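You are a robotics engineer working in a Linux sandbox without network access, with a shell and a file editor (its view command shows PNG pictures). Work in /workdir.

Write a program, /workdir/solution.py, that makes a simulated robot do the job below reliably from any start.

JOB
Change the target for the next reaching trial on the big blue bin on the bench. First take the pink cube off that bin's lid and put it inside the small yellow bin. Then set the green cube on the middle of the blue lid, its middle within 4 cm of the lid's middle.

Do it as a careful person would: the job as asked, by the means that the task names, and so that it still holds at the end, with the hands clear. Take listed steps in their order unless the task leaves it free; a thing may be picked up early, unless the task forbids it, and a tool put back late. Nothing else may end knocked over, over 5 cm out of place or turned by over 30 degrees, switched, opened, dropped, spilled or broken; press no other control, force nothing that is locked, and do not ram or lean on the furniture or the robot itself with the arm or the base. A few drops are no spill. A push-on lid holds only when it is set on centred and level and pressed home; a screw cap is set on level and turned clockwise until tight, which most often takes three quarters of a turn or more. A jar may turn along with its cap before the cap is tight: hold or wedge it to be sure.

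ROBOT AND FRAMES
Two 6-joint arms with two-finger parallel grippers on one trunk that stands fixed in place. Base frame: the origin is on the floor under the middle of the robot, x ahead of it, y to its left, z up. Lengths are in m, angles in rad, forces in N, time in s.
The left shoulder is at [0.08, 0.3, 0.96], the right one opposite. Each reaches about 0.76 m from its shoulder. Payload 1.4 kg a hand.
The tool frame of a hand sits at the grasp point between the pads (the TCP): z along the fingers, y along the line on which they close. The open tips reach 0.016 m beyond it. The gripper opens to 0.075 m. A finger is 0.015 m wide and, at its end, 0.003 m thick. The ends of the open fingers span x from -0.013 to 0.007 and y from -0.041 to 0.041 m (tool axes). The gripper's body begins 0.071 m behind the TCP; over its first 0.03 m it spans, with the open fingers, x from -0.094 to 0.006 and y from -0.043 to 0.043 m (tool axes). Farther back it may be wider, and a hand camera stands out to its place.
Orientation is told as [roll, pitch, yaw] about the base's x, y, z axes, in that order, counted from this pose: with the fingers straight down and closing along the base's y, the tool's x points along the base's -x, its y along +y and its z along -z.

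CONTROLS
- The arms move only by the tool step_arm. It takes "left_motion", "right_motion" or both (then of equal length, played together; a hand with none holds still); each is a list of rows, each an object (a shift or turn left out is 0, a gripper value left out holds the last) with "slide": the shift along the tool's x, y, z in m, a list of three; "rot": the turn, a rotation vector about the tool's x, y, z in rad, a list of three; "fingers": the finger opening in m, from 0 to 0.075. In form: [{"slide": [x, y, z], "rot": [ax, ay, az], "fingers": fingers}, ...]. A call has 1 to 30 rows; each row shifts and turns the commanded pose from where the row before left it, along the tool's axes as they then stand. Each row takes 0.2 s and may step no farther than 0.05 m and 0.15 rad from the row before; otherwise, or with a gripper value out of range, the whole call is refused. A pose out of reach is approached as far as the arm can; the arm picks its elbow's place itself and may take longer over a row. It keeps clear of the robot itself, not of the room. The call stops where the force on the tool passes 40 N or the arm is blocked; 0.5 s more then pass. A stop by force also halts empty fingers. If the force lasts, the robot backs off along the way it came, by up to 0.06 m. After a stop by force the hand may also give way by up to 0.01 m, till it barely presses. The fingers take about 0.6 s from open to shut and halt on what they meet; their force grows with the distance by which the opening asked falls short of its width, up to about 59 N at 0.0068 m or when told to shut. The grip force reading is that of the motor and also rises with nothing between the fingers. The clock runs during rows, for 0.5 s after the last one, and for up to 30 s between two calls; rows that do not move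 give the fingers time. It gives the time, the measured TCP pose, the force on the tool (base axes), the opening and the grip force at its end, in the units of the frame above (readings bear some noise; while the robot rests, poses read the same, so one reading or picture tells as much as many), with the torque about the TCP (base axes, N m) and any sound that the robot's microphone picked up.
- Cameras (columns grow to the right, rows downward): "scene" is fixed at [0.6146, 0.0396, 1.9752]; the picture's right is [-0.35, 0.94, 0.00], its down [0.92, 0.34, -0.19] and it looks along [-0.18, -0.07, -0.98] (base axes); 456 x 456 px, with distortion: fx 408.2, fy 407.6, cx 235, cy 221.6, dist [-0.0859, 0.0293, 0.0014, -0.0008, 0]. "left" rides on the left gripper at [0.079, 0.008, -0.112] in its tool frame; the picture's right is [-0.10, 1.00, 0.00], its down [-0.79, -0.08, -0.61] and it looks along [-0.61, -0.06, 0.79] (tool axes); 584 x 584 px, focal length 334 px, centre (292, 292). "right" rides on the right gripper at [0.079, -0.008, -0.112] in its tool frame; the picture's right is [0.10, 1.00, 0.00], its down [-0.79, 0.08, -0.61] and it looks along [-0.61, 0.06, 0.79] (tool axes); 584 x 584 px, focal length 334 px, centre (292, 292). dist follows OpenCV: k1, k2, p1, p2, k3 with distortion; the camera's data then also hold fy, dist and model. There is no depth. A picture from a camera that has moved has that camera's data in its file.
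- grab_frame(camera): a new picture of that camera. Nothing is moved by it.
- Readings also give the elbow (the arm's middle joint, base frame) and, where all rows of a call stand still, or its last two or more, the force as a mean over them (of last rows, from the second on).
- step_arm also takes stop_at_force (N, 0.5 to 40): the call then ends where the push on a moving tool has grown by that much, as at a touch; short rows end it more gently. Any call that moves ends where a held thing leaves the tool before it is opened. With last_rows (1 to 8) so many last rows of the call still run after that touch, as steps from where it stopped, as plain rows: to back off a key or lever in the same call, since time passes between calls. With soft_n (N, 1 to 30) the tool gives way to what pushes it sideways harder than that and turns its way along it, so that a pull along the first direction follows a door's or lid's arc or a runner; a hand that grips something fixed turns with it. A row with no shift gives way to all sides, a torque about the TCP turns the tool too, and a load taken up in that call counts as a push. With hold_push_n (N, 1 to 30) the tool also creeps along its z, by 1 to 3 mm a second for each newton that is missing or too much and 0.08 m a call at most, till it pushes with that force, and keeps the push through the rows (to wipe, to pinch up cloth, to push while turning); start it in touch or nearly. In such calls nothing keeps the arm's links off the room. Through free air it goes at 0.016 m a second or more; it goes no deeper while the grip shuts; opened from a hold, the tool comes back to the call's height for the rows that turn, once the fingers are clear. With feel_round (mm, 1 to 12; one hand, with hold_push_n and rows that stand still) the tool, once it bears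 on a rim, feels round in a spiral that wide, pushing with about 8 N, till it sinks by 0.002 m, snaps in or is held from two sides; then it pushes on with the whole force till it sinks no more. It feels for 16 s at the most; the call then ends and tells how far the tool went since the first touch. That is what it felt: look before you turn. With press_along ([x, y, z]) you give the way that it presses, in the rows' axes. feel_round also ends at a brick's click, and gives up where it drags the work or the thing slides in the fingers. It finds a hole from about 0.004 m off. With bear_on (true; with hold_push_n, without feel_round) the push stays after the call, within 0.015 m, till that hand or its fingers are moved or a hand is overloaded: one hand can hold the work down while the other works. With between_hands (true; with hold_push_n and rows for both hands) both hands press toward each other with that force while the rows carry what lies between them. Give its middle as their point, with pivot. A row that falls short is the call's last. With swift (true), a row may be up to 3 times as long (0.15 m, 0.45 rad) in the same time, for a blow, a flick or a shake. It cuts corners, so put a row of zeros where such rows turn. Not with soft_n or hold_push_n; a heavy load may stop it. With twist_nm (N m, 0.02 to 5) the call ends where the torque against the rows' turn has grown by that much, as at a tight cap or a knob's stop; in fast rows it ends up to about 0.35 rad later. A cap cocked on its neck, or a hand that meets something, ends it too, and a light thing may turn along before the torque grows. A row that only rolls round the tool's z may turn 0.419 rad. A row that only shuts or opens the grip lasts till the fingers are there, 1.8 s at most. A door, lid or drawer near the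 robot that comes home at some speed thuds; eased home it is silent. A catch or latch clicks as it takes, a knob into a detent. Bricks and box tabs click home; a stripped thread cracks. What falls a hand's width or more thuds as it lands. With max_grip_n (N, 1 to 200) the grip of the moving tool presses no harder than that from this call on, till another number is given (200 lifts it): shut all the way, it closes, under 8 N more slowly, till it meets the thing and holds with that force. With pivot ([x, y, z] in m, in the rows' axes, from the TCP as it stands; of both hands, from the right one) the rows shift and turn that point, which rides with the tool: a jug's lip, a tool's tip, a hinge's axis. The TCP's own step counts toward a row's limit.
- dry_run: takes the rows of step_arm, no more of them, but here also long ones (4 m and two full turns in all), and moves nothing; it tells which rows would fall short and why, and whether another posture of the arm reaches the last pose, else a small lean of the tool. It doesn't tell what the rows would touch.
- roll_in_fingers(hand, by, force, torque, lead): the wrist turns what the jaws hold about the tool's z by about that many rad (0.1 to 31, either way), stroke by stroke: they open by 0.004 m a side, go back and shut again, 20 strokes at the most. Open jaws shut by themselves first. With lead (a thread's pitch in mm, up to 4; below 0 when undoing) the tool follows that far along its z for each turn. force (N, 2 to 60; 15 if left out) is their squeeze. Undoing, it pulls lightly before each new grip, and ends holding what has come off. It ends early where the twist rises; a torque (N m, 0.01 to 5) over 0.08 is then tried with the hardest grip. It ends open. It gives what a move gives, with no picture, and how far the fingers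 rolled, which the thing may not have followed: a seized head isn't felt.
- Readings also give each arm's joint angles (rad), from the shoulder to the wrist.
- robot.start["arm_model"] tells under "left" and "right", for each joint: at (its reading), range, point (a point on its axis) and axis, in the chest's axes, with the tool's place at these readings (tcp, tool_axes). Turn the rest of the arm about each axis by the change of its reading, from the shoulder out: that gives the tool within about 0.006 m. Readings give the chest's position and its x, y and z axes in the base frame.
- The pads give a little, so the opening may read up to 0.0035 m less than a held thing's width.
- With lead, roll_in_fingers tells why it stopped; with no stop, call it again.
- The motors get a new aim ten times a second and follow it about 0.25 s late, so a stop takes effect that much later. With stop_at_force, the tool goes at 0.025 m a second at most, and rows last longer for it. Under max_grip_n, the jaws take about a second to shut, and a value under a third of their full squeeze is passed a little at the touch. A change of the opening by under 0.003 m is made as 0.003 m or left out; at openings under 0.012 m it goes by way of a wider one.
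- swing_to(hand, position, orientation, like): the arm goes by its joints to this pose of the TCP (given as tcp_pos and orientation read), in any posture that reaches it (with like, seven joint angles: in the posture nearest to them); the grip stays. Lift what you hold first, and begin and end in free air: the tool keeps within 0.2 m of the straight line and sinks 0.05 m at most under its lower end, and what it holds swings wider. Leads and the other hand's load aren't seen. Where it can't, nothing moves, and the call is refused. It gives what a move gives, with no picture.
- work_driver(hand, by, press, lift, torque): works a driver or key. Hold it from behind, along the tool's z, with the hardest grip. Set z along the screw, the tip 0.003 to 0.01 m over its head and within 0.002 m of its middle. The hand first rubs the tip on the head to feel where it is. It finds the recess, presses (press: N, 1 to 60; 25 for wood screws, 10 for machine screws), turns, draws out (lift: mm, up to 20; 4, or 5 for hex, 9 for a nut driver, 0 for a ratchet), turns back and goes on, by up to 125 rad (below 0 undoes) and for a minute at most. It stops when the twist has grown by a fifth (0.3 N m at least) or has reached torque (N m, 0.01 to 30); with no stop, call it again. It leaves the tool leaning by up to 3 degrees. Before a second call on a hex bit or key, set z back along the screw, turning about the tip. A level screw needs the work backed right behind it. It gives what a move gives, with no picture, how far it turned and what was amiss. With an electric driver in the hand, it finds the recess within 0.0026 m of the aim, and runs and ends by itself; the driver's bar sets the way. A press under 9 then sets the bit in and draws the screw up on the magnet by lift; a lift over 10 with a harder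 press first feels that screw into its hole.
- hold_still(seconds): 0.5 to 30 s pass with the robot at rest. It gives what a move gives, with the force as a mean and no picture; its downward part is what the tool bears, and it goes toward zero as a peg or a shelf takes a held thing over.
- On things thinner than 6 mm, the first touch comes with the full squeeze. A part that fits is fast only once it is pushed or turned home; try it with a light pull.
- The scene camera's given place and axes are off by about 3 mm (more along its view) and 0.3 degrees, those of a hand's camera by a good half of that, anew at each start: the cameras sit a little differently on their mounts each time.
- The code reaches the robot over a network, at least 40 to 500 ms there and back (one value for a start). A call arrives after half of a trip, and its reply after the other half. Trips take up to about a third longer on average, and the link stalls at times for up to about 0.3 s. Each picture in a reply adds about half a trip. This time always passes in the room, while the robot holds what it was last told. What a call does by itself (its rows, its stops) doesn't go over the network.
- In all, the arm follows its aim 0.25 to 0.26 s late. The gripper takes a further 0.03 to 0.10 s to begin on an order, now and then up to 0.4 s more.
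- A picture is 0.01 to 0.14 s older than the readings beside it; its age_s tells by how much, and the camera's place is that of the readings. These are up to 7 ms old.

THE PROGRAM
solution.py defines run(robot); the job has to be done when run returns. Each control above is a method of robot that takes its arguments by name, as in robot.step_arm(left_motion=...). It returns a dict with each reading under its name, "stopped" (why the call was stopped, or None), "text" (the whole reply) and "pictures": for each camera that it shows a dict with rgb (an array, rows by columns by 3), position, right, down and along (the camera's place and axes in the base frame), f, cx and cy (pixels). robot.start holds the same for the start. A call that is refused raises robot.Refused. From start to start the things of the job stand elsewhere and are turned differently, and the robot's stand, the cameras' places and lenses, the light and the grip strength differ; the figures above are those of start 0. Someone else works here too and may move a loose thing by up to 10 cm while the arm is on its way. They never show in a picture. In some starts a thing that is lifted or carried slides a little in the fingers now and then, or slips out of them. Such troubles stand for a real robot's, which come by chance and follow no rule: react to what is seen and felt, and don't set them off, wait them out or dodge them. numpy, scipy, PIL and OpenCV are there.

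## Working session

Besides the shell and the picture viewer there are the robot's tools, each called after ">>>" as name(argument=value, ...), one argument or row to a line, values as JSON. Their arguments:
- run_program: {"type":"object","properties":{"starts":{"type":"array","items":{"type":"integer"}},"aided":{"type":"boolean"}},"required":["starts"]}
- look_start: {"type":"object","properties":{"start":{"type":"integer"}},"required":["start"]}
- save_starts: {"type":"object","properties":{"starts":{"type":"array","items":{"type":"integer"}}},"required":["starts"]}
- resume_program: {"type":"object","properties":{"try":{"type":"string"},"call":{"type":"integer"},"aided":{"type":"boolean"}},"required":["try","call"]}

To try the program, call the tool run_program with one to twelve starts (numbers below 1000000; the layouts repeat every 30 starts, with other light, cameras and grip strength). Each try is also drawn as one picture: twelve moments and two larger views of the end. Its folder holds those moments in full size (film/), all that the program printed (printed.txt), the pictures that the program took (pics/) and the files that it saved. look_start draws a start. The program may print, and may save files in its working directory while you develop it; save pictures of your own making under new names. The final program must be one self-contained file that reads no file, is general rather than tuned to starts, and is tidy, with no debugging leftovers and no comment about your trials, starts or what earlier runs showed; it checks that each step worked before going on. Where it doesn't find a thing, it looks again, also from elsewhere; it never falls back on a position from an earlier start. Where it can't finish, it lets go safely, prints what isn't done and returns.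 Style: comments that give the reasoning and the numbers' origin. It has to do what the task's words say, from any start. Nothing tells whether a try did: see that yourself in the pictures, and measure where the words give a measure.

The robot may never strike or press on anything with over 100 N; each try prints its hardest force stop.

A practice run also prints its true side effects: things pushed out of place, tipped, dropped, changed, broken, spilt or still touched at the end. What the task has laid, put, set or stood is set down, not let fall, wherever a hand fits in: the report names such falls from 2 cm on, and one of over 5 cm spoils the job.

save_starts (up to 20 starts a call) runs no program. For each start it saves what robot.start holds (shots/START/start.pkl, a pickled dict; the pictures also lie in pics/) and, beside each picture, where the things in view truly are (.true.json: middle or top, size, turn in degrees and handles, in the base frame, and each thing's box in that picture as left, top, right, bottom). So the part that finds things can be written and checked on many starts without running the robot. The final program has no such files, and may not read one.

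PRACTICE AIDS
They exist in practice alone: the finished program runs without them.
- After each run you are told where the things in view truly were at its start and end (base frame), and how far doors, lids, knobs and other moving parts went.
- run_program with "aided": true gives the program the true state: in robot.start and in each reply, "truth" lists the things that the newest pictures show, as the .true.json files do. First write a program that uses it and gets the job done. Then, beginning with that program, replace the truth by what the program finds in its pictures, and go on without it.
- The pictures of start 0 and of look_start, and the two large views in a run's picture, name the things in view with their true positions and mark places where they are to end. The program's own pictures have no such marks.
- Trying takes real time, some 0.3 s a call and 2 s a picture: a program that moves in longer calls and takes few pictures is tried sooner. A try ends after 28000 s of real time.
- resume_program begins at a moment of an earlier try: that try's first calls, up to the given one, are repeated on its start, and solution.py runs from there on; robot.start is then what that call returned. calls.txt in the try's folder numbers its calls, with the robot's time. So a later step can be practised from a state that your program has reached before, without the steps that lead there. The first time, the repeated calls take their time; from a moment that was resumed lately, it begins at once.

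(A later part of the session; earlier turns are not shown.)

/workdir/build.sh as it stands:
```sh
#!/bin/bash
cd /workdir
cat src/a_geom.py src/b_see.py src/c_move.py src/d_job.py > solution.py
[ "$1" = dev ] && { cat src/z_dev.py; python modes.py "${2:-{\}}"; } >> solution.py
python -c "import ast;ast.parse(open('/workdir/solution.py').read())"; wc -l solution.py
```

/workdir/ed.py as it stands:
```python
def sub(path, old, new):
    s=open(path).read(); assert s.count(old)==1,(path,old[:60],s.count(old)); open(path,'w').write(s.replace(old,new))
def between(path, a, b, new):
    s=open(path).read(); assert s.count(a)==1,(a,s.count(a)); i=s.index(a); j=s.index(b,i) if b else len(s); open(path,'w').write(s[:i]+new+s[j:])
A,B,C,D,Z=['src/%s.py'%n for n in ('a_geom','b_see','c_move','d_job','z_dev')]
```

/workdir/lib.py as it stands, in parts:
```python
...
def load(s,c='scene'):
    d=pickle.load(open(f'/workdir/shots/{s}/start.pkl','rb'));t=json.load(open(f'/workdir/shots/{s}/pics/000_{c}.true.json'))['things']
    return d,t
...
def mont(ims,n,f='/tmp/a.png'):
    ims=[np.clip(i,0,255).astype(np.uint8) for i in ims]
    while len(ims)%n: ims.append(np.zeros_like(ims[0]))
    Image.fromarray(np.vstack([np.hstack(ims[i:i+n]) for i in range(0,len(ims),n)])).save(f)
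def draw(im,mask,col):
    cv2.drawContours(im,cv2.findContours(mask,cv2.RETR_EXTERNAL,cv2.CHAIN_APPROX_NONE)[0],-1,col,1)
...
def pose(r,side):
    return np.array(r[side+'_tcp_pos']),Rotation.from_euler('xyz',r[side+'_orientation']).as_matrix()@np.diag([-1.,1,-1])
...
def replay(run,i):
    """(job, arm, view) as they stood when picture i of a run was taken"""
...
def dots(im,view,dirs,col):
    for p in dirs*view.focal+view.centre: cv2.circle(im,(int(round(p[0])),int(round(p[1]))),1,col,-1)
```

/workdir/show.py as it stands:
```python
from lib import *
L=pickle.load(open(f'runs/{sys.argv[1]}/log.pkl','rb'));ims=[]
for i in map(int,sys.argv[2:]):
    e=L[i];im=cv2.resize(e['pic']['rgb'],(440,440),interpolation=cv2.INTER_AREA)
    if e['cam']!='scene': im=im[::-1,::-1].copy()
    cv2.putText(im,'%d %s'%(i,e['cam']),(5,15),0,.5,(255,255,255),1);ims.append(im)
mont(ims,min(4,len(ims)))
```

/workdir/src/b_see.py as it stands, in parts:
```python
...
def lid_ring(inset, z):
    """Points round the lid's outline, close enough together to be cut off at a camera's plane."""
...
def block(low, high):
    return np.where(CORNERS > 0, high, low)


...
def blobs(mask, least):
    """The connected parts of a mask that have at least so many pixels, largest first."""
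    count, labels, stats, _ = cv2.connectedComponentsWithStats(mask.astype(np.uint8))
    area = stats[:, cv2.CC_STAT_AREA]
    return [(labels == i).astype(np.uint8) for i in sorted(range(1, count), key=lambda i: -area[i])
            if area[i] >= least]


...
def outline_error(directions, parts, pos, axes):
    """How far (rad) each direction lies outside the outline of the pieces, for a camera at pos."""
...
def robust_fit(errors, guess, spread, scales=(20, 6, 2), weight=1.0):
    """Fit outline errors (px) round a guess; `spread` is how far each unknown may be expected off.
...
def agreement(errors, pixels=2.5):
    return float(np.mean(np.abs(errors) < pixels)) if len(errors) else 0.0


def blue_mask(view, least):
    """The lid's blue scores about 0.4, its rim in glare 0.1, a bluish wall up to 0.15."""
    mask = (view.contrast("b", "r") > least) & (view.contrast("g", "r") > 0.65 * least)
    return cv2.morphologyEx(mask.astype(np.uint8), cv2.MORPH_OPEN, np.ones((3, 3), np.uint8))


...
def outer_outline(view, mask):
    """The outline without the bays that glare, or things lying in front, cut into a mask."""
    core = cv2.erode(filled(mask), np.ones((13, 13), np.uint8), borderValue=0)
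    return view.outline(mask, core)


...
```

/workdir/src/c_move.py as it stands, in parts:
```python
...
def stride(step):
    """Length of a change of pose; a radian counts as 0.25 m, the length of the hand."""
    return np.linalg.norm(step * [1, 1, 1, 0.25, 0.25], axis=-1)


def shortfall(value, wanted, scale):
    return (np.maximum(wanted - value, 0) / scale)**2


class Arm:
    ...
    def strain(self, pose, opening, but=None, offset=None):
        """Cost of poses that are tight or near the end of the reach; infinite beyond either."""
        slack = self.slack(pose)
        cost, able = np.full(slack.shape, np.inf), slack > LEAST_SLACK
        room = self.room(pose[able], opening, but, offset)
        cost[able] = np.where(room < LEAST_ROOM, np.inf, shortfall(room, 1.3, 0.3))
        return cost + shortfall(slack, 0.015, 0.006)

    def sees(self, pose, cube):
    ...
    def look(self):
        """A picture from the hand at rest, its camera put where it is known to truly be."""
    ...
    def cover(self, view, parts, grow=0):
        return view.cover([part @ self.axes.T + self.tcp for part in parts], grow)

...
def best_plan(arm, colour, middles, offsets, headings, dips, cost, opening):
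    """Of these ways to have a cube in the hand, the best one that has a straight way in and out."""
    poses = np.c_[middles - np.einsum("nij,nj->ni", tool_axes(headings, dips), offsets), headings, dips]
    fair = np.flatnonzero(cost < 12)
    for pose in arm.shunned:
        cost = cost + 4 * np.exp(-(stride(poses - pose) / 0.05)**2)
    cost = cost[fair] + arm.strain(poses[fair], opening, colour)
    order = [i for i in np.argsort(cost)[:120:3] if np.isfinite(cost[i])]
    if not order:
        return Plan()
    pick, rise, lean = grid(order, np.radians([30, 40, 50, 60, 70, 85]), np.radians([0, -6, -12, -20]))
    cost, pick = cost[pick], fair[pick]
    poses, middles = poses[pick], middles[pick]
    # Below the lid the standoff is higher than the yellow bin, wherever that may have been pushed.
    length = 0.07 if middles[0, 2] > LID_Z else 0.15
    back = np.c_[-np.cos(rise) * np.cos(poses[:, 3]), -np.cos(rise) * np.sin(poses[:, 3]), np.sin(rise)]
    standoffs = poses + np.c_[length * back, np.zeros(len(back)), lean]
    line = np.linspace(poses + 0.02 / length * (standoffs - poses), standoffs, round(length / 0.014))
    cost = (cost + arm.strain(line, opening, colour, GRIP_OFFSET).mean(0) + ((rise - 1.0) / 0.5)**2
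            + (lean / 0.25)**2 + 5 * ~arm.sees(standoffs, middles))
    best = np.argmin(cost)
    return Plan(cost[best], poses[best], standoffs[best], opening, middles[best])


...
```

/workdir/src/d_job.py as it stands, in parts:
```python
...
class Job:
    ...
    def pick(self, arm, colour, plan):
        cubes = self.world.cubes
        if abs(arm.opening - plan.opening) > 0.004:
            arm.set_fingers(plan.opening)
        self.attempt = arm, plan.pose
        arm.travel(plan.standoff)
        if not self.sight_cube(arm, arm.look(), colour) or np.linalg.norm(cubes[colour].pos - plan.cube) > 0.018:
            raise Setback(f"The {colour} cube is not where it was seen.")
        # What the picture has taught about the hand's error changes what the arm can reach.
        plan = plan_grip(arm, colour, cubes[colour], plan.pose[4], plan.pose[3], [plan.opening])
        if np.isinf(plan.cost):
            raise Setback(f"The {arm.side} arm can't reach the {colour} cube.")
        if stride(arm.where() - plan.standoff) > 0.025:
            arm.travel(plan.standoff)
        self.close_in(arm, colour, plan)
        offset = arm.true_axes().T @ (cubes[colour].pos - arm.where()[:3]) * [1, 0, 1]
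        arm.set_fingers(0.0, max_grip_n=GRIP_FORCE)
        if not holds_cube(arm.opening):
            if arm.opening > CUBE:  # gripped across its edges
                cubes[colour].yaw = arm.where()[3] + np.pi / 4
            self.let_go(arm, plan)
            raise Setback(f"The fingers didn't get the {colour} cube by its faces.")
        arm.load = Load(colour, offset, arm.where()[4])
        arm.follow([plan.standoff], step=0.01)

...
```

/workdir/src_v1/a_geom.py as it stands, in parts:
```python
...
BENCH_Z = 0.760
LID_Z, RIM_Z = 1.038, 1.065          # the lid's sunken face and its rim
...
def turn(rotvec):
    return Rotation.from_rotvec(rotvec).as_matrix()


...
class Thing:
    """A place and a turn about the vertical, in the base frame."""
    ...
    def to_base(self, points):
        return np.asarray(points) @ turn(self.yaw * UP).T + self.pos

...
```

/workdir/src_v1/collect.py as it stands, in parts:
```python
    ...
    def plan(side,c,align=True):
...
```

```bash
cd /workdir && cut -c1-165 runs/011_start17/trace.txt | grep "CHOOSE\|located\|SETB\|PICKED\|PLACED\|cube pink" | head -30; echo; cut -c1-165 runs/011_start10/trace.txt | grep -A16 -m1 "box True" | grep -v "learn\|PIC"; grep -h END runs/011_*/trace.txt | tr '\n' ' '
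```

```text
   9.5 #3 located pink [ 552.5  -74.9 1053.5] vs truth [ 2.5  5.1 -0.5] yaw -0
   9.5 #3 CHOOSE pink right cost 1.3 [544 -76 1060 h5 d48] relay (array([ 490.2,  -29.7, 1038. ,    0. ]), 50)
  21.2 #6    cube pink True [ 555.3  -81.5 1053.8] -3 in tool [ 26.6 -11.2  83. ] vs truth [ 5.3 -1.5 -0.2] yaw -3
  24.4 #8    cube pink True [ 556.1  -81.8 1054. ] -3 in tool [ 8.3 -1.5 50.2] vs truth [ 6.1 -1.8 -0. ] yaw -3
  27.6 #10    cube pink True [ 558.6  -78.5 1054.7] -3 in tool [-3.6  3.5 15.6] vs truth [8.6 1.5 0.7] yaw -3
  36.0 #13 PICKED pink [-2.   0.   9.9]
  50.4 #21 PLACED
  57.3 #23 located pink [ 489.6  -26.8 1053.5] vs truth [ 0.6  3.2 -0.5] yaw -2
  57.3 #23 CHOOSE pink left cost 0.9 [487 -24 1061 h-45 d48] relay None
  70.2 #27 pick SETBACK The pink cube is not where it was seen.
  77.7 #29 located pink [ 489.7  -26.8 1053.5] vs truth [ 0.7  3.2 -0.5] yaw -2
  77.7 #29 CHOOSE pink right cost 0.7 [487 -29 1061 h45 d52] relay (array([ 490.3,  -29.6, 1038. ,    0. ]), 50)
  90.3 #32    cube pink True [ 490.8  -27.9 1053.6] 46 in tool [19.   2.3 77.6] vs truth [ 1.8  2.1 -0.4] yaw -1
  95.1 #35    cube pink True [ 490.9  -27.1 1053.8] 47 in tool [-1.5  3.3 47.8] vs truth [ 1.9  2.9 -0.2] yaw -0
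  98.0 #37    cube pink True [ 488.1  -26.8 1053.9] 46 in tool [-1.4  1.   7.3] vs truth [-0.9  3.2 -0.1] yaw -1
 104.8 #39 PICKED pink [-1.4  0.   7.3]
 116.9 #47 PLACED
 123.8 #49 located pink [ 492.9  -26.8 1053.5] vs truth [ 0.9  3.2 -0.5] yaw -1
 123.8 #49 CHOOSE pink right cost 0.8 [487 -33 1061 h45 d50] relay (array([ 490.1,  -29.6, 1038. ,    0. ]), 50)
 136.0 #52    cube pink True [ 493.2  -27.7 1053.6] 46 in tool [-1.6  2.6 83.1] vs truth [ 1.2  2.3 -0.4] yaw -0
 138.7 #54    cube pink True [ 492.7  -27.2 1053.7] 46 in tool [ 7.1  4.1 50.8] vs truth [ 0.7  2.8 -0.3] yaw 0
 141.6 #56    cube pink True [ 492.3  -26.3 1053.9] 45 in tool [-2.5  1.8 12.1] vs truth [ 0.3  3.7 -0.1] yaw -1
 148.5 #58 PICKED pink [-2.5  0.  12.1]
 159.9 #65 PLACED
 168.0 #68 located pink [ 494.1  -27.5 1053.5] vs truth [ 0.1  3.5 -0.5] yaw -1
 168.0 #68 CHOOSE pink left cost 2.5 [491 -26 1061 h-30 d48] relay None
 178.1 #70    cube pink True [ 491.7  -37.9 1054. ] 51 in tool [ -8.8 -18.2  71.3] vs truth [-2.3 -6.9 -0. ] yaw 0
 183.1 #73    cube pink True [ 491.9  -37.1 1054. ] 53 in tool [13.8  0.3 45.4] vs truth [-2.1 -6.1  0. ] yaw 2
 192.2 #76 PICKED pink [-3.6  0.   8.3]
 217.0 #86 PLACED

  92.8 #38    box True [549.2 352.1  -0. ] 13 9
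  97.8 #39 left go [597 365 940 h5 d56] err [-3.7 -0.5  4. ] [0.6 0.3] F [-5.5 -1.5 -0.7] op 30.3 sl 28
  97.8 #40    held [ 6.  -0.   5.4]
  97.8 #40    fit 1.00/188 [1.3 0.7 0. ] [0.2 0.  2.9]
  97.8 #40    box True [546.9 351.9  -0. ] 13 9
 103.0 #41 left go [595 365 940 h5 d62] [606 366 815 h5 d62] err [ 0.8 -0.2  7.9] [-0.1 -0.6] F [4.9 0.7 1.1] op 30.3 sl 34
 103.0 #42    held [ 6.  -0.   5.4]
 105.4 #43 left go [608 366 790 h5 d62] err [ 0.  -0.5  1.9] [-0.1 -0.4] F [-7.2 -1.2  0.5] op 30.3 sl 35
 106.9 #44 left fingers 0.048 -> 47.4 0.0
 110.7 #45 left go [595 365 940 h5 d62] err [-1.8 -0.4 -7.8] [-0.   0.8] F [ 2.5 -0.2 -1.5] op 47.4 sl 8
 110.7 #45 PLACED
 116.8 #46 left go [561 360 932 h5 d63] [379 409 1045 h20 d61] [270 450 1120 h30 d60] err [ 1.1  1.2 -2.6] [0.  0.6] F [2.  0.2 0.3] op 47.4 sl 13
 116.8 #47 scene True ([609.0, -200.0], 0) ([544.0, 354.0], 11)
 154.9 #65 END cpu 27   97.9 #41 END cpu 19  153.6 #60 END cpu 21  146.5 #60 END cpu 23  147.4 #61 END cpu 20  259.8 #106 END cpu 41  142.4 #64 END cpu 25  169.2 #62 END cpu 23  150.3 #57 END cpu 21  142.4 #57 END cpu 21 
```

```bash
cd /workdir && cut -c1-165 runs/011_start17/trace.txt | grep -B4 "SETB" | head -6; python - <<'EOF'
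from ed import *
sub(C,'''    for pose in arm.shunned:
        cost = cost + 4 * np.exp(-(stride(poses - pose) / 0.05)**2)
''','')
sub(C,'''        """Cost of poses that are tight or near the end of the reach; infinite beyond either."""''',
'''        """Cost of poses that are tight, near the end of the reach or shunned; infinite where impossible."""''')
sub(C,'''        return cost + shortfall(slack, 0.015, 0.006)
''','''        shun = sum(2.5 * np.exp(-(stride(pose - other) / 0.05)**2) for other in self.shunned)
        return cost + shortfall(slack, 0.015, 0.006) + shun
''')
sub(D,"np.linalg.norm(cubes[colour].pos - plan.cube) > 0.018:","np.linalg.norm(cubes[colour].pos - plan.cube) > 0.03:")
EOF
./build.sh dev "{21:dict(blind=1), 22:dict(drop=('pink','beyond_lid_edge(w.lid.to_local(p))>0.04')), 23:dict(drop=('pink','w.floor_under(p)==BOX_FLOOR_Z and p[2]<1.05')), 24:dict(drop=('green','p[2]>1.1')), 26:dict(stale=('pink',[-0.03,-0.07,0],0.6)), 27:dict(box=([-0.05,0.08,0],0.3)), 28:dict(stale=('green',[-0.02,0.0,0],0.78)), 29:dict(drop=('pink','beyond_lid_edge(w.lid.to_local(p))>-0.03'))}"
```

```text
  57.3 #23 CHOOSE pink left cost 0.9 [487 -24 1061 h-45 d48] relay None
  62.1 #24 left fingers 0.066 -> 65.9 0.1
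  70.2 #26 left go [455 8 1114 h-45 d48] err [1.  3.5 3.7] [ 0.9 -0.5] F [-3.4  2.7 -3. ] op 65.9 sl 16
  70.2 #27 PIC 7 left
  70.2 #27 pick SETBACK The pink cube is not where it was seen.
1398 solution.py
```

>>> run_program(
  starts=[21,22,23,24,26,27,28,29],
  aided=true,
)

```text
start 21: the program ran to its end; ended at 462 s after 192 calls; force stops 0; side effects: none; picture: runs/012_start21/film.png
truly, at the start (base frame, m): cube middle [0.55, 0.02, 1.054], turned 0.0 degrees; cube bin middle [0.552, 0.284, 0.822], turned 84.0 degrees; cube middle [0.52, -0.2, 1.054], turned 0.0 degrees; rover bin lid panel top [0.61, -0.142, 1.035], turned 0.0 degrees; cube middle [0.489, 0.26, 0.779], turned -176.0 degrees; cube middle [0.495, 0.32, 0.779], turned -165.0 degrees; cube middle [0.549, 0.254, 0.779], turned 162.0 degrees
truly, at the end (base frame, m): cube middle [0.575, -0.003, 1.054], turned -1.0 degrees; cube bin middle [0.552, 0.284, 0.822], turned 84.0 degrees; cube middle [0.542, -0.222, 1.054], turned -1.0 degrees; rover bin lid panel top [0.635, -0.167, 1.035], turned -1.0 degrees; cube middle [0.495, 0.32, 0.779], turned -165.0 degrees
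The pink cube is not where it was seen.
The pink cube is not where it was seen.
The pink cube is not where it was seen.
The pink cube is not where it was seen.
The pink cube is not where it was seen.
No arm reaches the pink cube.
The pink cube is not where it was seen.
No arm reaches the pink cube.
No arm reaches the pink cube.
No arm reaches the pink cube.
No arm reaches the pink cube.
No arm reaches the pink cube.
No arm reaches the pink cube.
The pink cube is not where it was seen.
Not done: putting the pink cube into the yellow bin; setting the green cube on the lid's middle

start 22: the program ran to its end; ended at 331 s after 129 calls; force stops 0; side effects: pink cube was dropped, not set down; cube was let fall 36 cm into its place; picture: runs/012_start22/film.png
truly, at the start (base frame, m): cube middle [0.5, -0.03, 1.054], turned 0.0 degrees; cube bin middle [0.512, 0.243, 0.822], turned 95.0 degrees; cube middle [0.47, -0.25, 1.054], turned 0.0 degrees; rover bin lid panel top [0.56, -0.192, 1.035], turned 0.0 degrees; cube middle [0.449, 0.267, 0.779], turned -154.0 degrees; cube middle [0.455, 0.207, 0.779], turned -165.0 degrees; cube middle [0.515, 0.213, 0.779], turned 173.0 degrees; rover bin lid middle [0.56, -0.2, 1.049], turned 0.0 degrees; rover bin middle [0.56, -0.2, 0.91], turned 0.0 degrees
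truly, at the end (base frame, m): cube middle [0.498, 0.099, 0.775], turned 69.0 degrees; cube bin middle [0.512, 0.243, 0.822], turned 95.0 degrees; cube middle [0.47, -0.25, 1.054], turned 0.0 degrees; rover bin lid panel top [0.56, -0.192, 1.035], turned 0.0 degrees; rover bin lid middle [0.56, -0.2, 1.049], turned 0.0 degrees; cube middle [0.449, 0.267, 0.779], turned -154.0 degrees; rover bin middle [0.56, -0.2, 0.91], turned 0.0 degrees
The pink cube slipped out of the fingers.
No arm reaches the pink cube.
No arm reaches the pink cube.
No arm reaches the pink cube.
No arm reaches the pink cube.
No arm reaches the pink cube.
No arm reaches the pink cube.
The pink cube is not to be seen.
No arm reaches the pink cube.
The pink cube is not to be seen.
The pink cube is not to be seen.
The pink cube is not to be seen.
The pink cube is not to be seen.
Not done: putting the pink cube into the yellow bin; setting the green cube on the lid's middle

start 23: the program ran to its end; ended at 134 s after 57 calls; force stops 0; side effects: pink cube was dropped, not set down; cube was let fall 26 cm into its place; picture: runs/012_start23/film.png
truly, at the start (base frame, m): cube middle [0.5, -0.03, 1.054], turned 0.0 degrees; cube bin middle [0.488, 0.245, 0.822], turned 89.0 degrees; cube middle [0.47, -0.25, 1.054], turned 0.0 degrees; rover bin lid panel top [0.56, -0.192, 1.035], turned 0.0 degrees; cube middle [0.428, 0.276, 0.779], turned -160.0 degrees; cube middle [0.428, 0.216, 0.779], turned -171.0 degrees; cube middle [0.488, 0.215, 0.779], turned 167.0 degrees; rover bin lid middle [0.56, -0.2, 1.049], turned 0.0 degrees; rover bin middle [0.56, -0.2, 0.91], turned 0.0 degrees
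truly, at the end (base frame, m): cube middle [0.461, 0.256, 0.779], turned -31.0 degrees; cube bin middle [0.488, 0.245, 0.822], turned 89.0 degrees; cube middle [0.558, -0.203, 1.05], turned 15.0 degrees; rover bin lid panel top [0.56, -0.192, 1.035], turned 0.0 degrees; rover bin lid middle [0.56, -0.2, 1.049], turned 0.0 degrees; cube middle [0.428, 0.278, 0.779], turned -159.0 degrees; rover bin middle [0.56, -0.2, 0.91], turned 0.0 degrees; cube middle [0.423, 0.214, 0.779], turned -164.0 degrees
The pink cube slipped out of the fingers.
Done: the pink cube is in the yellow bin and the green one on the middle of the lid.

start 24: the program ran to its end; ended at 181 s after 73 calls; force stops 0; side effects: none; picture: runs/012_start24/film.png
truly, at the start (base frame, m): cube middle [0.55, -0.03, 1.054], turned 0.0 degrees; cube bin middle [0.525, 0.341, 0.822], turned 125.0 degrees; cube middle [0.52, -0.25, 1.054], turned 0.0 degrees; rover bin lid panel top [0.61, -0.192, 1.035], turned 0.0 degrees; cube middle [0.459, 0.332, 0.779], turned -124.0 degrees; cube middle [0.493, 0.282, 0.779], turned -135.0 degrees; cube middle [0.542, 0.316, 0.779], turned -157.0 degrees
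truly, at the end (base frame, m): cube middle [0.577, 0.377, 0.779], turned 114.0 degrees; cube bin middle [0.525, 0.341, 0.822], turned 125.0 degrees; cube middle [0.604, -0.206, 1.05], turned 24.0 degrees; rover bin lid panel top [0.61, -0.192, 1.035], turned 0.0 degrees; cube middle [0.459, 0.332, 0.779], turned -124.0 degrees; rover bin lid middle [0.61, -0.2, 1.049], turned 0.0 degrees; cube middle [0.493, 0.282, 0.779], turned -135.0 degrees
The green cube slipped out of the fingers.
Done: the pink cube is in the yellow bin and the green one on the middle of the lid.

start 26: the program ran to its end; ended at 164 s after 69 calls; force stops 0; side effects: none; picture: runs/012_start26/film.png
truly, at the start (base frame, m): cube middle [0.55, -0.03, 1.054], turned 0.0 degrees; cube bin middle [0.538, 0.355, 0.822], turned 87.0 degrees; cube middle [0.52, -0.25, 1.054], turned 0.0 degrees; rover bin lid panel top [0.61, -0.192, 1.035], turned 0.0 degrees; cube middle [0.477, 0.328, 0.779], turned -173.0 degrees; cube middle [0.537, 0.325, 0.779], turned 165.0 degrees
truly, at the end (base frame, m): cube middle [0.6, 0.351, 0.779], turned 79.0 degrees; cube bin middle [0.538, 0.355, 0.822], turned 88.0 degrees; cube middle [0.604, -0.201, 1.05], turned 5.0 degrees; rover bin lid panel top [0.61, -0.192, 1.035], turned 0.0 degrees; cube middle [0.479, 0.388, 0.779], turned -161.0 degrees; cube middle [0.477, 0.328, 0.779], turned -172.0 degrees; rover bin lid middle [0.61, -0.2, 1.049], turned 0.0 degrees
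The pink cube is not where it was seen.
Done: the pink cube is in the yellow bin and the green one on the middle of the lid.

start 27: the program ran to its end; ended at 147 s after 58 calls; force stops 0; side effects: none; picture: runs/012_start27/film.png
truly, at the start (base frame, m): cube middle [0.6, -0.03, 1.054], turned 0.0 degrees; cube bin middle [0.601, 0.285, 0.822], turned 110.0 degrees; cube middle [0.57, -0.25, 1.054], turned 0.0 degrees; rover bin lid panel top [0.66, -0.192, 1.035], turned 0.0 degrees; cube middle [0.534, 0.293, 0.779], turned -139.0 degrees; cube middle [0.555, 0.237, 0.779], turned -150.0 degrees; cube middle [0.611, 0.257, 0.779], turned -172.0 degrees; rover bin middle [0.66, -0.2, 0.91], turned 0.0 degrees; rover bin lid middle [0.66, -0.2, 1.049], turned 0.0 degrees
truly, at the end (base frame, m): cube middle [0.656, 0.301, 0.779], turned 6.0 degrees; cube bin middle [0.601, 0.285, 0.822], turned 110.0 degrees; cube middle [0.652, -0.208, 1.05], turned 21.0 degrees; rover bin lid panel top [0.66, -0.192, 1.035], turned 0.0 degrees
Done: the pink cube is in the yellow bin and the green one on the middle of the lid.

start 28: the program ran to its end; ended at 196 s after 87 calls; force stops 0; side effects: none; picture: runs/012_start28/film.png
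truly, at the start (base frame, m): cube middle [0.55, -0.03, 1.054], turned 0.0 degrees; cube bin middle [0.528, 0.276, 0.822], turned 117.0 degrees; cube middle [0.52, -0.25, 1.054], turned 0.0 degrees; rover bin lid panel top [0.61, -0.192, 1.035], turned 0.0 degrees; cube middle [0.461, 0.275, 0.779], turned -132.0 degrees; cube middle [0.488, 0.222, 0.779], turned -143.0 degrees; cube middle [0.542, 0.249, 0.779], turned -165.0 degrees
truly, at the end (base frame, m): cube middle [0.584, 0.304, 0.779], turned 105.0 degrees; cube bin middle [0.528, 0.276, 0.822], turned 117.0 degrees; cube middle [0.606, -0.201, 1.05], turned 4.0 degrees; rover bin lid panel top [0.61, -0.192, 1.035], turned 0.0 degrees; cube middle [0.461, 0.276, 0.779], turned -132.0 degrees; rover bin lid middle [0.61, -0.2, 1.049], turned 0.0 degrees
The fingers didn't get the green cube by its faces.
The fingers didn't get the green cube by its faces.
Done: the pink cube is in the yellow bin and the green one on the middle of the lid.

start 29: the program ran to its end; ended at 164 s after 66 calls; force stops 0; side effects: none; picture: runs/012_start29/film.png
truly, at the start (base frame, m): cube middle [0.55, 0.02, 1.054], turned 0.0 degrees; cube bin middle [0.538, 0.342, 0.822], turned 87.0 degrees; cube middle [0.52, -0.2, 1.054], turned 0.0 degrees; rover bin lid panel top [0.61, -0.142, 1.035], turned 0.0 degrees; cube middle [0.477, 0.315, 0.779], turned -173.0 degrees; cube middle [0.479, 0.375, 0.779], turned -162.0 degrees; cube middle [0.537, 0.312, 0.779], turned 165.0 degrees
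truly, at the end (base frame, m): cube middle [0.597, 0.342, 0.779], turned 79.0 degrees; cube bin middle [0.538, 0.342, 0.822], turned 87.0 degrees; cube middle [0.602, -0.154, 1.05], turned 23.0 degrees; rover bin lid panel top [0.61, -0.142, 1.035], turned 0.0 degrees; cube middle [0.479, 0.375, 0.779], turned -162.0 degrees; cube middle [0.477, 0.315, 0.779], turned -173.0 degrees; cube middle [0.537, 0.312, 0.779], turned 165.0 degrees
The pink cube slipped out of the fingers.
Done: the pink cube is in the yellow bin and the green one on the middle of the lid.
```

```bash
cd /workdir && cut -c1-150 runs/012_start21/trace.txt | grep -v "learn\|scene" | head -32; cat > t38.py <<'EOF'
from lib import *
for run in sorted(glob.glob('runs/01[0-9]_*')):
    L=pickle.load(open(run+'/log.pkl','rb'));last={}
    for i,e in enumerate(L):
        for t in e['truth'] or []:
            if t['name'] in('cube bin','rover bin lid panel'):
                v=np.r_[np.array(t.get('centre',t.get('top'))[:2])*1e3,t['yaw']]
                if t['name'] in last and np.abs(v-last[t['name']][1]).max()>.25: print(run[5:],t['name'],'pic',last[t['name']][0],'->',i,v-last[t['name']][1])
                last[t['name']]=i,v
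EOF
python t38.py
```

```text
   0.0 #0 mode {'blind': 1}
   4.1 #1 left go [303 298 1032 h-1 d79] [295 336 1054 h7 d72] [270 450 1120 h30 d60] err [-0.5 -1.  -1.7] [0.1 0.2] F [-1.3 -1.8 -2.1] op 75.0 sl 17
   7.7 #2 right go [238 -462 1034 h-0 d78] [246 -459 1055 h-8 d71] [270 -450 1120 h-30 d60] err [-0.4  0.6 -3.4] [0.2 0.6] F [-1.  -1.3 -2. ] op 75.0 
  12.9 #6 left go [337 277 1135 h-11 d59] [360 220 1140 h-25 d58] err [-1.3  1.6 -2.2] [0.4 0.6] F [-2.6  1.8 -3.7] op 75.0 sl 15
  12.9 #7 PIC 3 left
  12.9 #7    fit 0.66/183 [-3.4 -4.1 -0.1] [-0.1  0.1  4.3]
  12.9 #7    fit 0.54/183 [-0.  -2.2 -0.1] [0.  0.1 1.6]
  12.9 #7    fit 0.53/183 [-0.4 -1.7 -0. ] [0.  0.1 0.8]
  12.9 #7    fit 0.54/183 [-0.8 -1.1  0.1] [0.  0.1 0. ]
  12.9 #7    lid False
  16.4 #8 left go [360 93 1139 h-25 d57] [360 50 1140 h-25 d56] err [0.  2.8 0.6] [-0.1  0. ] F [-1.5  3.6 -3.5] op 75.0 sl 13
  16.4 #9 PIC 4 left
  16.4 #9    fit 0.34/151 [-1.  -1.1 -0. ] [ 0.  -0.   0.8]
  16.4 #9    fit 0.47/151 [-0.6  0.  -0.1] [0.1 0.1 1.3]
  16.4 #9    fit 0.48/151 [-0.7  0.1 -0. ] [0.1 0.1 1.4]
  16.4 #9    fit 0.45/151 [-0.8  0.1  0.1] [0.1 0.1 1.4]
  16.4 #9    lid False
  21.4 #10 left go [337 134 1121 h-17 d50] [313 218 1100 h-8 d55] [290 300 1080 h0 d72] err [ 0.4 -0.2 -0.7] [ 0.4 -0.2] F [-1.9 -0.5 -2.6] op 75.0 sl
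  21.4 #11 PIC 5 left
  21.4 #11    fit 0.06/144 [ 0.  0. -0.] [0.1 0.1 0.1]
  21.4 #11    fit 0.24/144 [ 0.1 -0.3 -0. ] [ 0.2 -0.1  1.9]
  21.4 #11    fit 0.04/144 [-0.   0.1  0. ] [-0.1 -0.2  0.1]
  21.4 #11    fit 0.24/144 [ 0.2 -0.4 -0. ] [ 0.1 -0.   1. ]
  21.4 #11    lid False
  25.2 #12 left go [333 300 1088 h0 d70] [417 300 1100 h0 d66] [440 300 1100 h0 d66] err [-1.5  0.5  0.9] [0.1 0.1] F [-6.7 -0.3 -6. ] op 75.0 sl 9
  25.2 #13 PIC 6 left
  25.2 #13    fit 0.49/135 [-0.9  1.1  0.1] [ 0.1 -0.1  0.9]
  25.2 #13    fit 0.56/135 [-0.9  0.4  0.1] [ 0.1 -0.2  1.6]
  25.2 #13    fit 0.53/135 [-0.3 -0.3 -0. ] [ 0.  -0.1  0.9]
  25.2 #13    fit 0.52/135 [-0.6  0.4  0. ] [ 0.  -0.1  0.9]
  25.2 #13    lid False
  29.4 #14 left go [416 300 1101 h0 d66] [383 314 1096 h6 d67] [300 360 1080 h25 d70] err [ 1.8 -0.2  1.1] [-0.2 -0.2] F [1.5 0.  2. ] op 75.0 sl 14
011_start10 cube bin pic 13 -> 14 [0. 0. 1.]
012_start21 rover bin lid panel pic 41 -> 42 [ 25. -25.  -1.]
012_start26 cube bin pic 14 -> 15 [0. 0. 1.]
```

```bash
cd /workdir && cut -c1-170 runs/012_start21/trace.txt | grep "lid True\|CHOOSE" | head -4; cut -c1-170 runs/012_start21/trace.txt | sed -n '/PIC 41/,/PIC 42/p' | grep " go \|!!"; cut -c1-170 runs/012_start26/trace.txt | sed -n '/PIC 13/,/PIC 15/p' | grep " go \|!!\|held\|learn\|box"; python - <<'EOF'
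from lib import *
L=pickle.load(open('runs/012_start26/log.pkl','rb'))
for i in (13,14):
    e=L[i];p,R=pose(e['reading'],'left');print(i,p*1e3,e['shift']*1e3,[np.array(t['centre'])*1e3 for t in e['truth'] if t['name']=='cube' and np.linalg.norm(t['centre']-p)<.05])
EOF
python show.py 012_start21 3 4 5 6 7 8 9 10
```

```text
  36.5 #18    lid True [641.5 -89.3   0. ] 174.4
  76.3 #36 CHOOSE pink left cost 10.7 [580 41 1065 h-10 d40] relay None
 113.9 #50 CHOOSE pink left cost 3.1 [557 -7 1058 h-20 d36] relay None
 139.0 #60 CHOOSE pink right cost 9.7 [591 -42 1059 h50 d38] relay (array([ 541.5,   70.7, 1038. ,    0. ]), 35)
 215.1 #88 right go [270 -450 1120 h-30 d60] err [-1.2  2.1  0.3] [ 0.1 -0.1] F [-0.8  0.9 -0.2] op 66.0 sl 22
 220.9 #89   !! None ['the left forearm leant on something, up to 7 N']
 220.9 #89 left go [355 241 973 h60 d48] [384 172 925 h70 d44] err [-1.9  2.4  2.9] [ 0.1 -0.1] F [-2.3  3.4 -0.4] op 66.0 sl 7
 109.2 #44    held [7.4 0.  1.1]
 109.2 #44    learn [ 0.4 -0.1  0. ] [-0.2 -0.2  0.2] => [ 0.4 -3.4  0.4] [-1.6 -1.1  8.9]
 109.2 #44    box True [540.4 351.9  -0. ] -4 7
 114.0 #45 left go [593 349 936 h-10 d58] [604 347 811 h-10 d58] err [1.2 2.2 7.8] [ 0.2 -0.4] F [-0.4  0.5  2.4] op 30.7 sl 56
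 114.0 #46    held [7.4 0.  1.1]
 116.4 #47 left go [606 347 786 h-10 d58] err [0.3 1.2 2.1] [ 0.2 -0. ] F [-2.8  0.4  2. ] op 30.7 sl 57
 121.7 #49 left go [593 349 936 h-10 d58] err [ -1.4  -0.7 -12.1] [0.1 1.3] F [-0.6 -0.9 -2.4] op 47.8 sl 30
 127.3 #50 left go [270 450 1120 h30 d60] err [ 0.4  2.1 -3.9] [0.4 0.5] F [ 0.4 -1.1 -1.8] op 47.8 sl 15
13 [588.3 353.2 929.7] [-1.4 -1.   8.7] [array([581., 356., 931.])]
14 [606.5 350.8 810.3] [-1.6 -1.1  8.9] [array([599., 352., 812.])]
```

View /tmp/a.png

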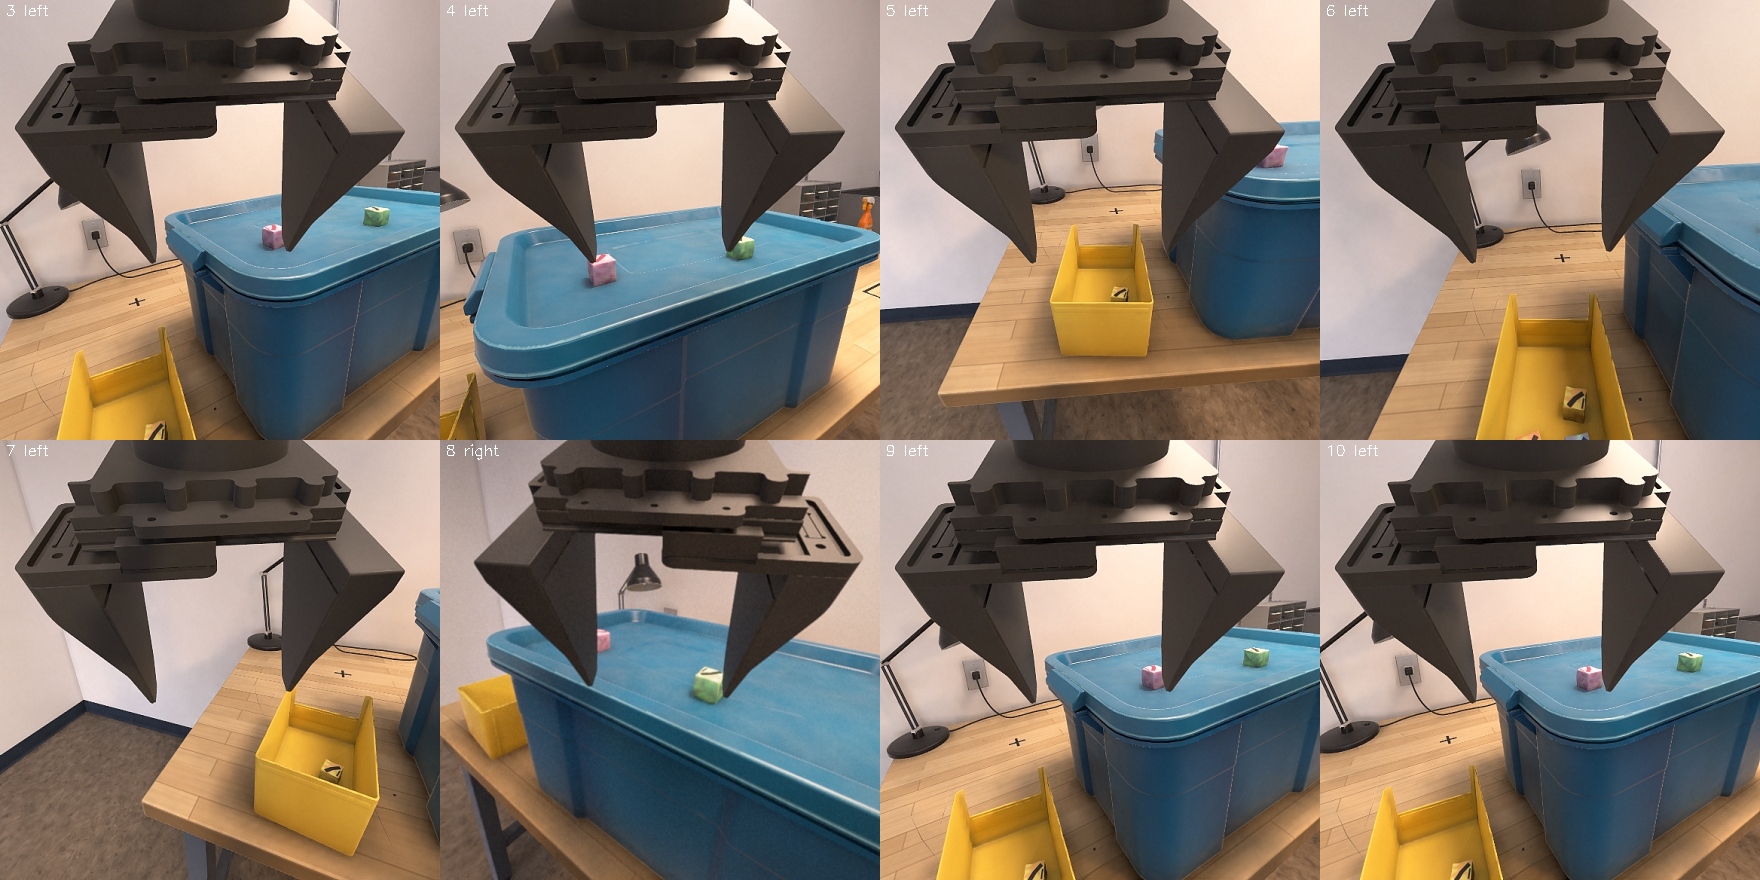

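```bash
cd /workdir && cat > t39.py <<'EOF'
from lib import *
def ring(hx,hy,r,z):
    c=[]
    for q,s in enumerate([(1,1),(-1,1),(-1,-1),(1,-1)]):
        a=np.linspace(0,np.pi/2,7)+q*np.pi/2;c.append((np.array([hx,hy])-r)*s+r*np.c_[np.cos(a),np.sin(a)])
    g=np.vstack([np.vstack([a,np.linspace(a[-1],b[0],12)]) for a,b in zip(c,c[1:]+c[:1])]);return np.c_[g,np.full(len(g),z)]
def parts(p):
    return [np.vstack([lid_ring(0.006, RIM_Z), lid_ring(0, RIM_Z - 0.008), lid_ring(0, p[0])]),block([-p[1],-p[2],p[3]],[p[1],p[2],1.055]),
      np.vstack([ring(p[4],p[5],p[8],1.03),ring(p[6],p[7],p[8],BENCH_Z)])]
data=[]
for run,idx,xy in [('012_start21',[3,4,5,6,7,8,9],(.61,-.15))]:
  for i in idx:
    job,arm,e=replay(run,i);arm.twist=np.zeros(3);arm.shift=np.zeros(3);v=arm.look();lid=Thing(np.r_[xy,0],0.)
    m=blobs(blue_mask(v,.18)>v.hidden,3000)[0];d=outer_outline(v,m);data.append((v,arm.tcp,lid,d,e))
p0=np.array([1.032,.07,.318,1.035,.181,.28,.155,.255,.04])
def cam(v,tcp,x): R=turn(x[:3]);return tcp+x[3:6]+R@(v.pos-tcp),R@v.axes
def er(x):
    P=parts(x[:9]);return np.concatenate([outline_error(d,[lid.to_base(q) for q in P],*cam(v,tcp,x[9+6*k:15+6*k]))*v.focal[0]+.5 for k,(v,tcp,lid,d,e) in enumerate(data)])
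x=robust_fit(er,np.r_[p0,np.zeros(6*len(data))],np.r_[[.015]*9,np.tile([.04,.04,.015,.004,.004,.006],len(data))],(20,8,3),.6)
print(x[:9]*1e3,agreement(er(x),4));print(x[9:].reshape(-1,6)*[57,57,57,1e3,1e3,1e3])
ims=[]
for k,(v,tcp,lid,d,e) in enumerate(data):
    v.pos,v.axes=cam(v,tcp,x[9+6*k:15+6*k]);im=e['pic']['rgb'].copy();draw(im,v.cover([lid.to_base(q) for q in parts(x[:9])]),(0,255,0));dots(im,v,d,(255,0,0));ims.append(im[::-1,::-1][130:])
mont([ims[i] for i in (0,1,2,3,5,6)],3)
EOF
time python t39.py
```

```text
Traceback (most recent call last):
  File "/workdir/t39.py", line 14, in <module>
    m=blobs(blue_mask(v,.18)>v.hidden,3000)[0];d=outer_outline(v,m);data.append((v,arm.tcp,lid,d,e))
      ~~~~~~~~~~~~~~~~~~~~~~~~~~~~~~~~~~~~~^^^
IndexError: list index out of range

real	0m1.046s
user	0m0.959s
sys	0m0.156s
```

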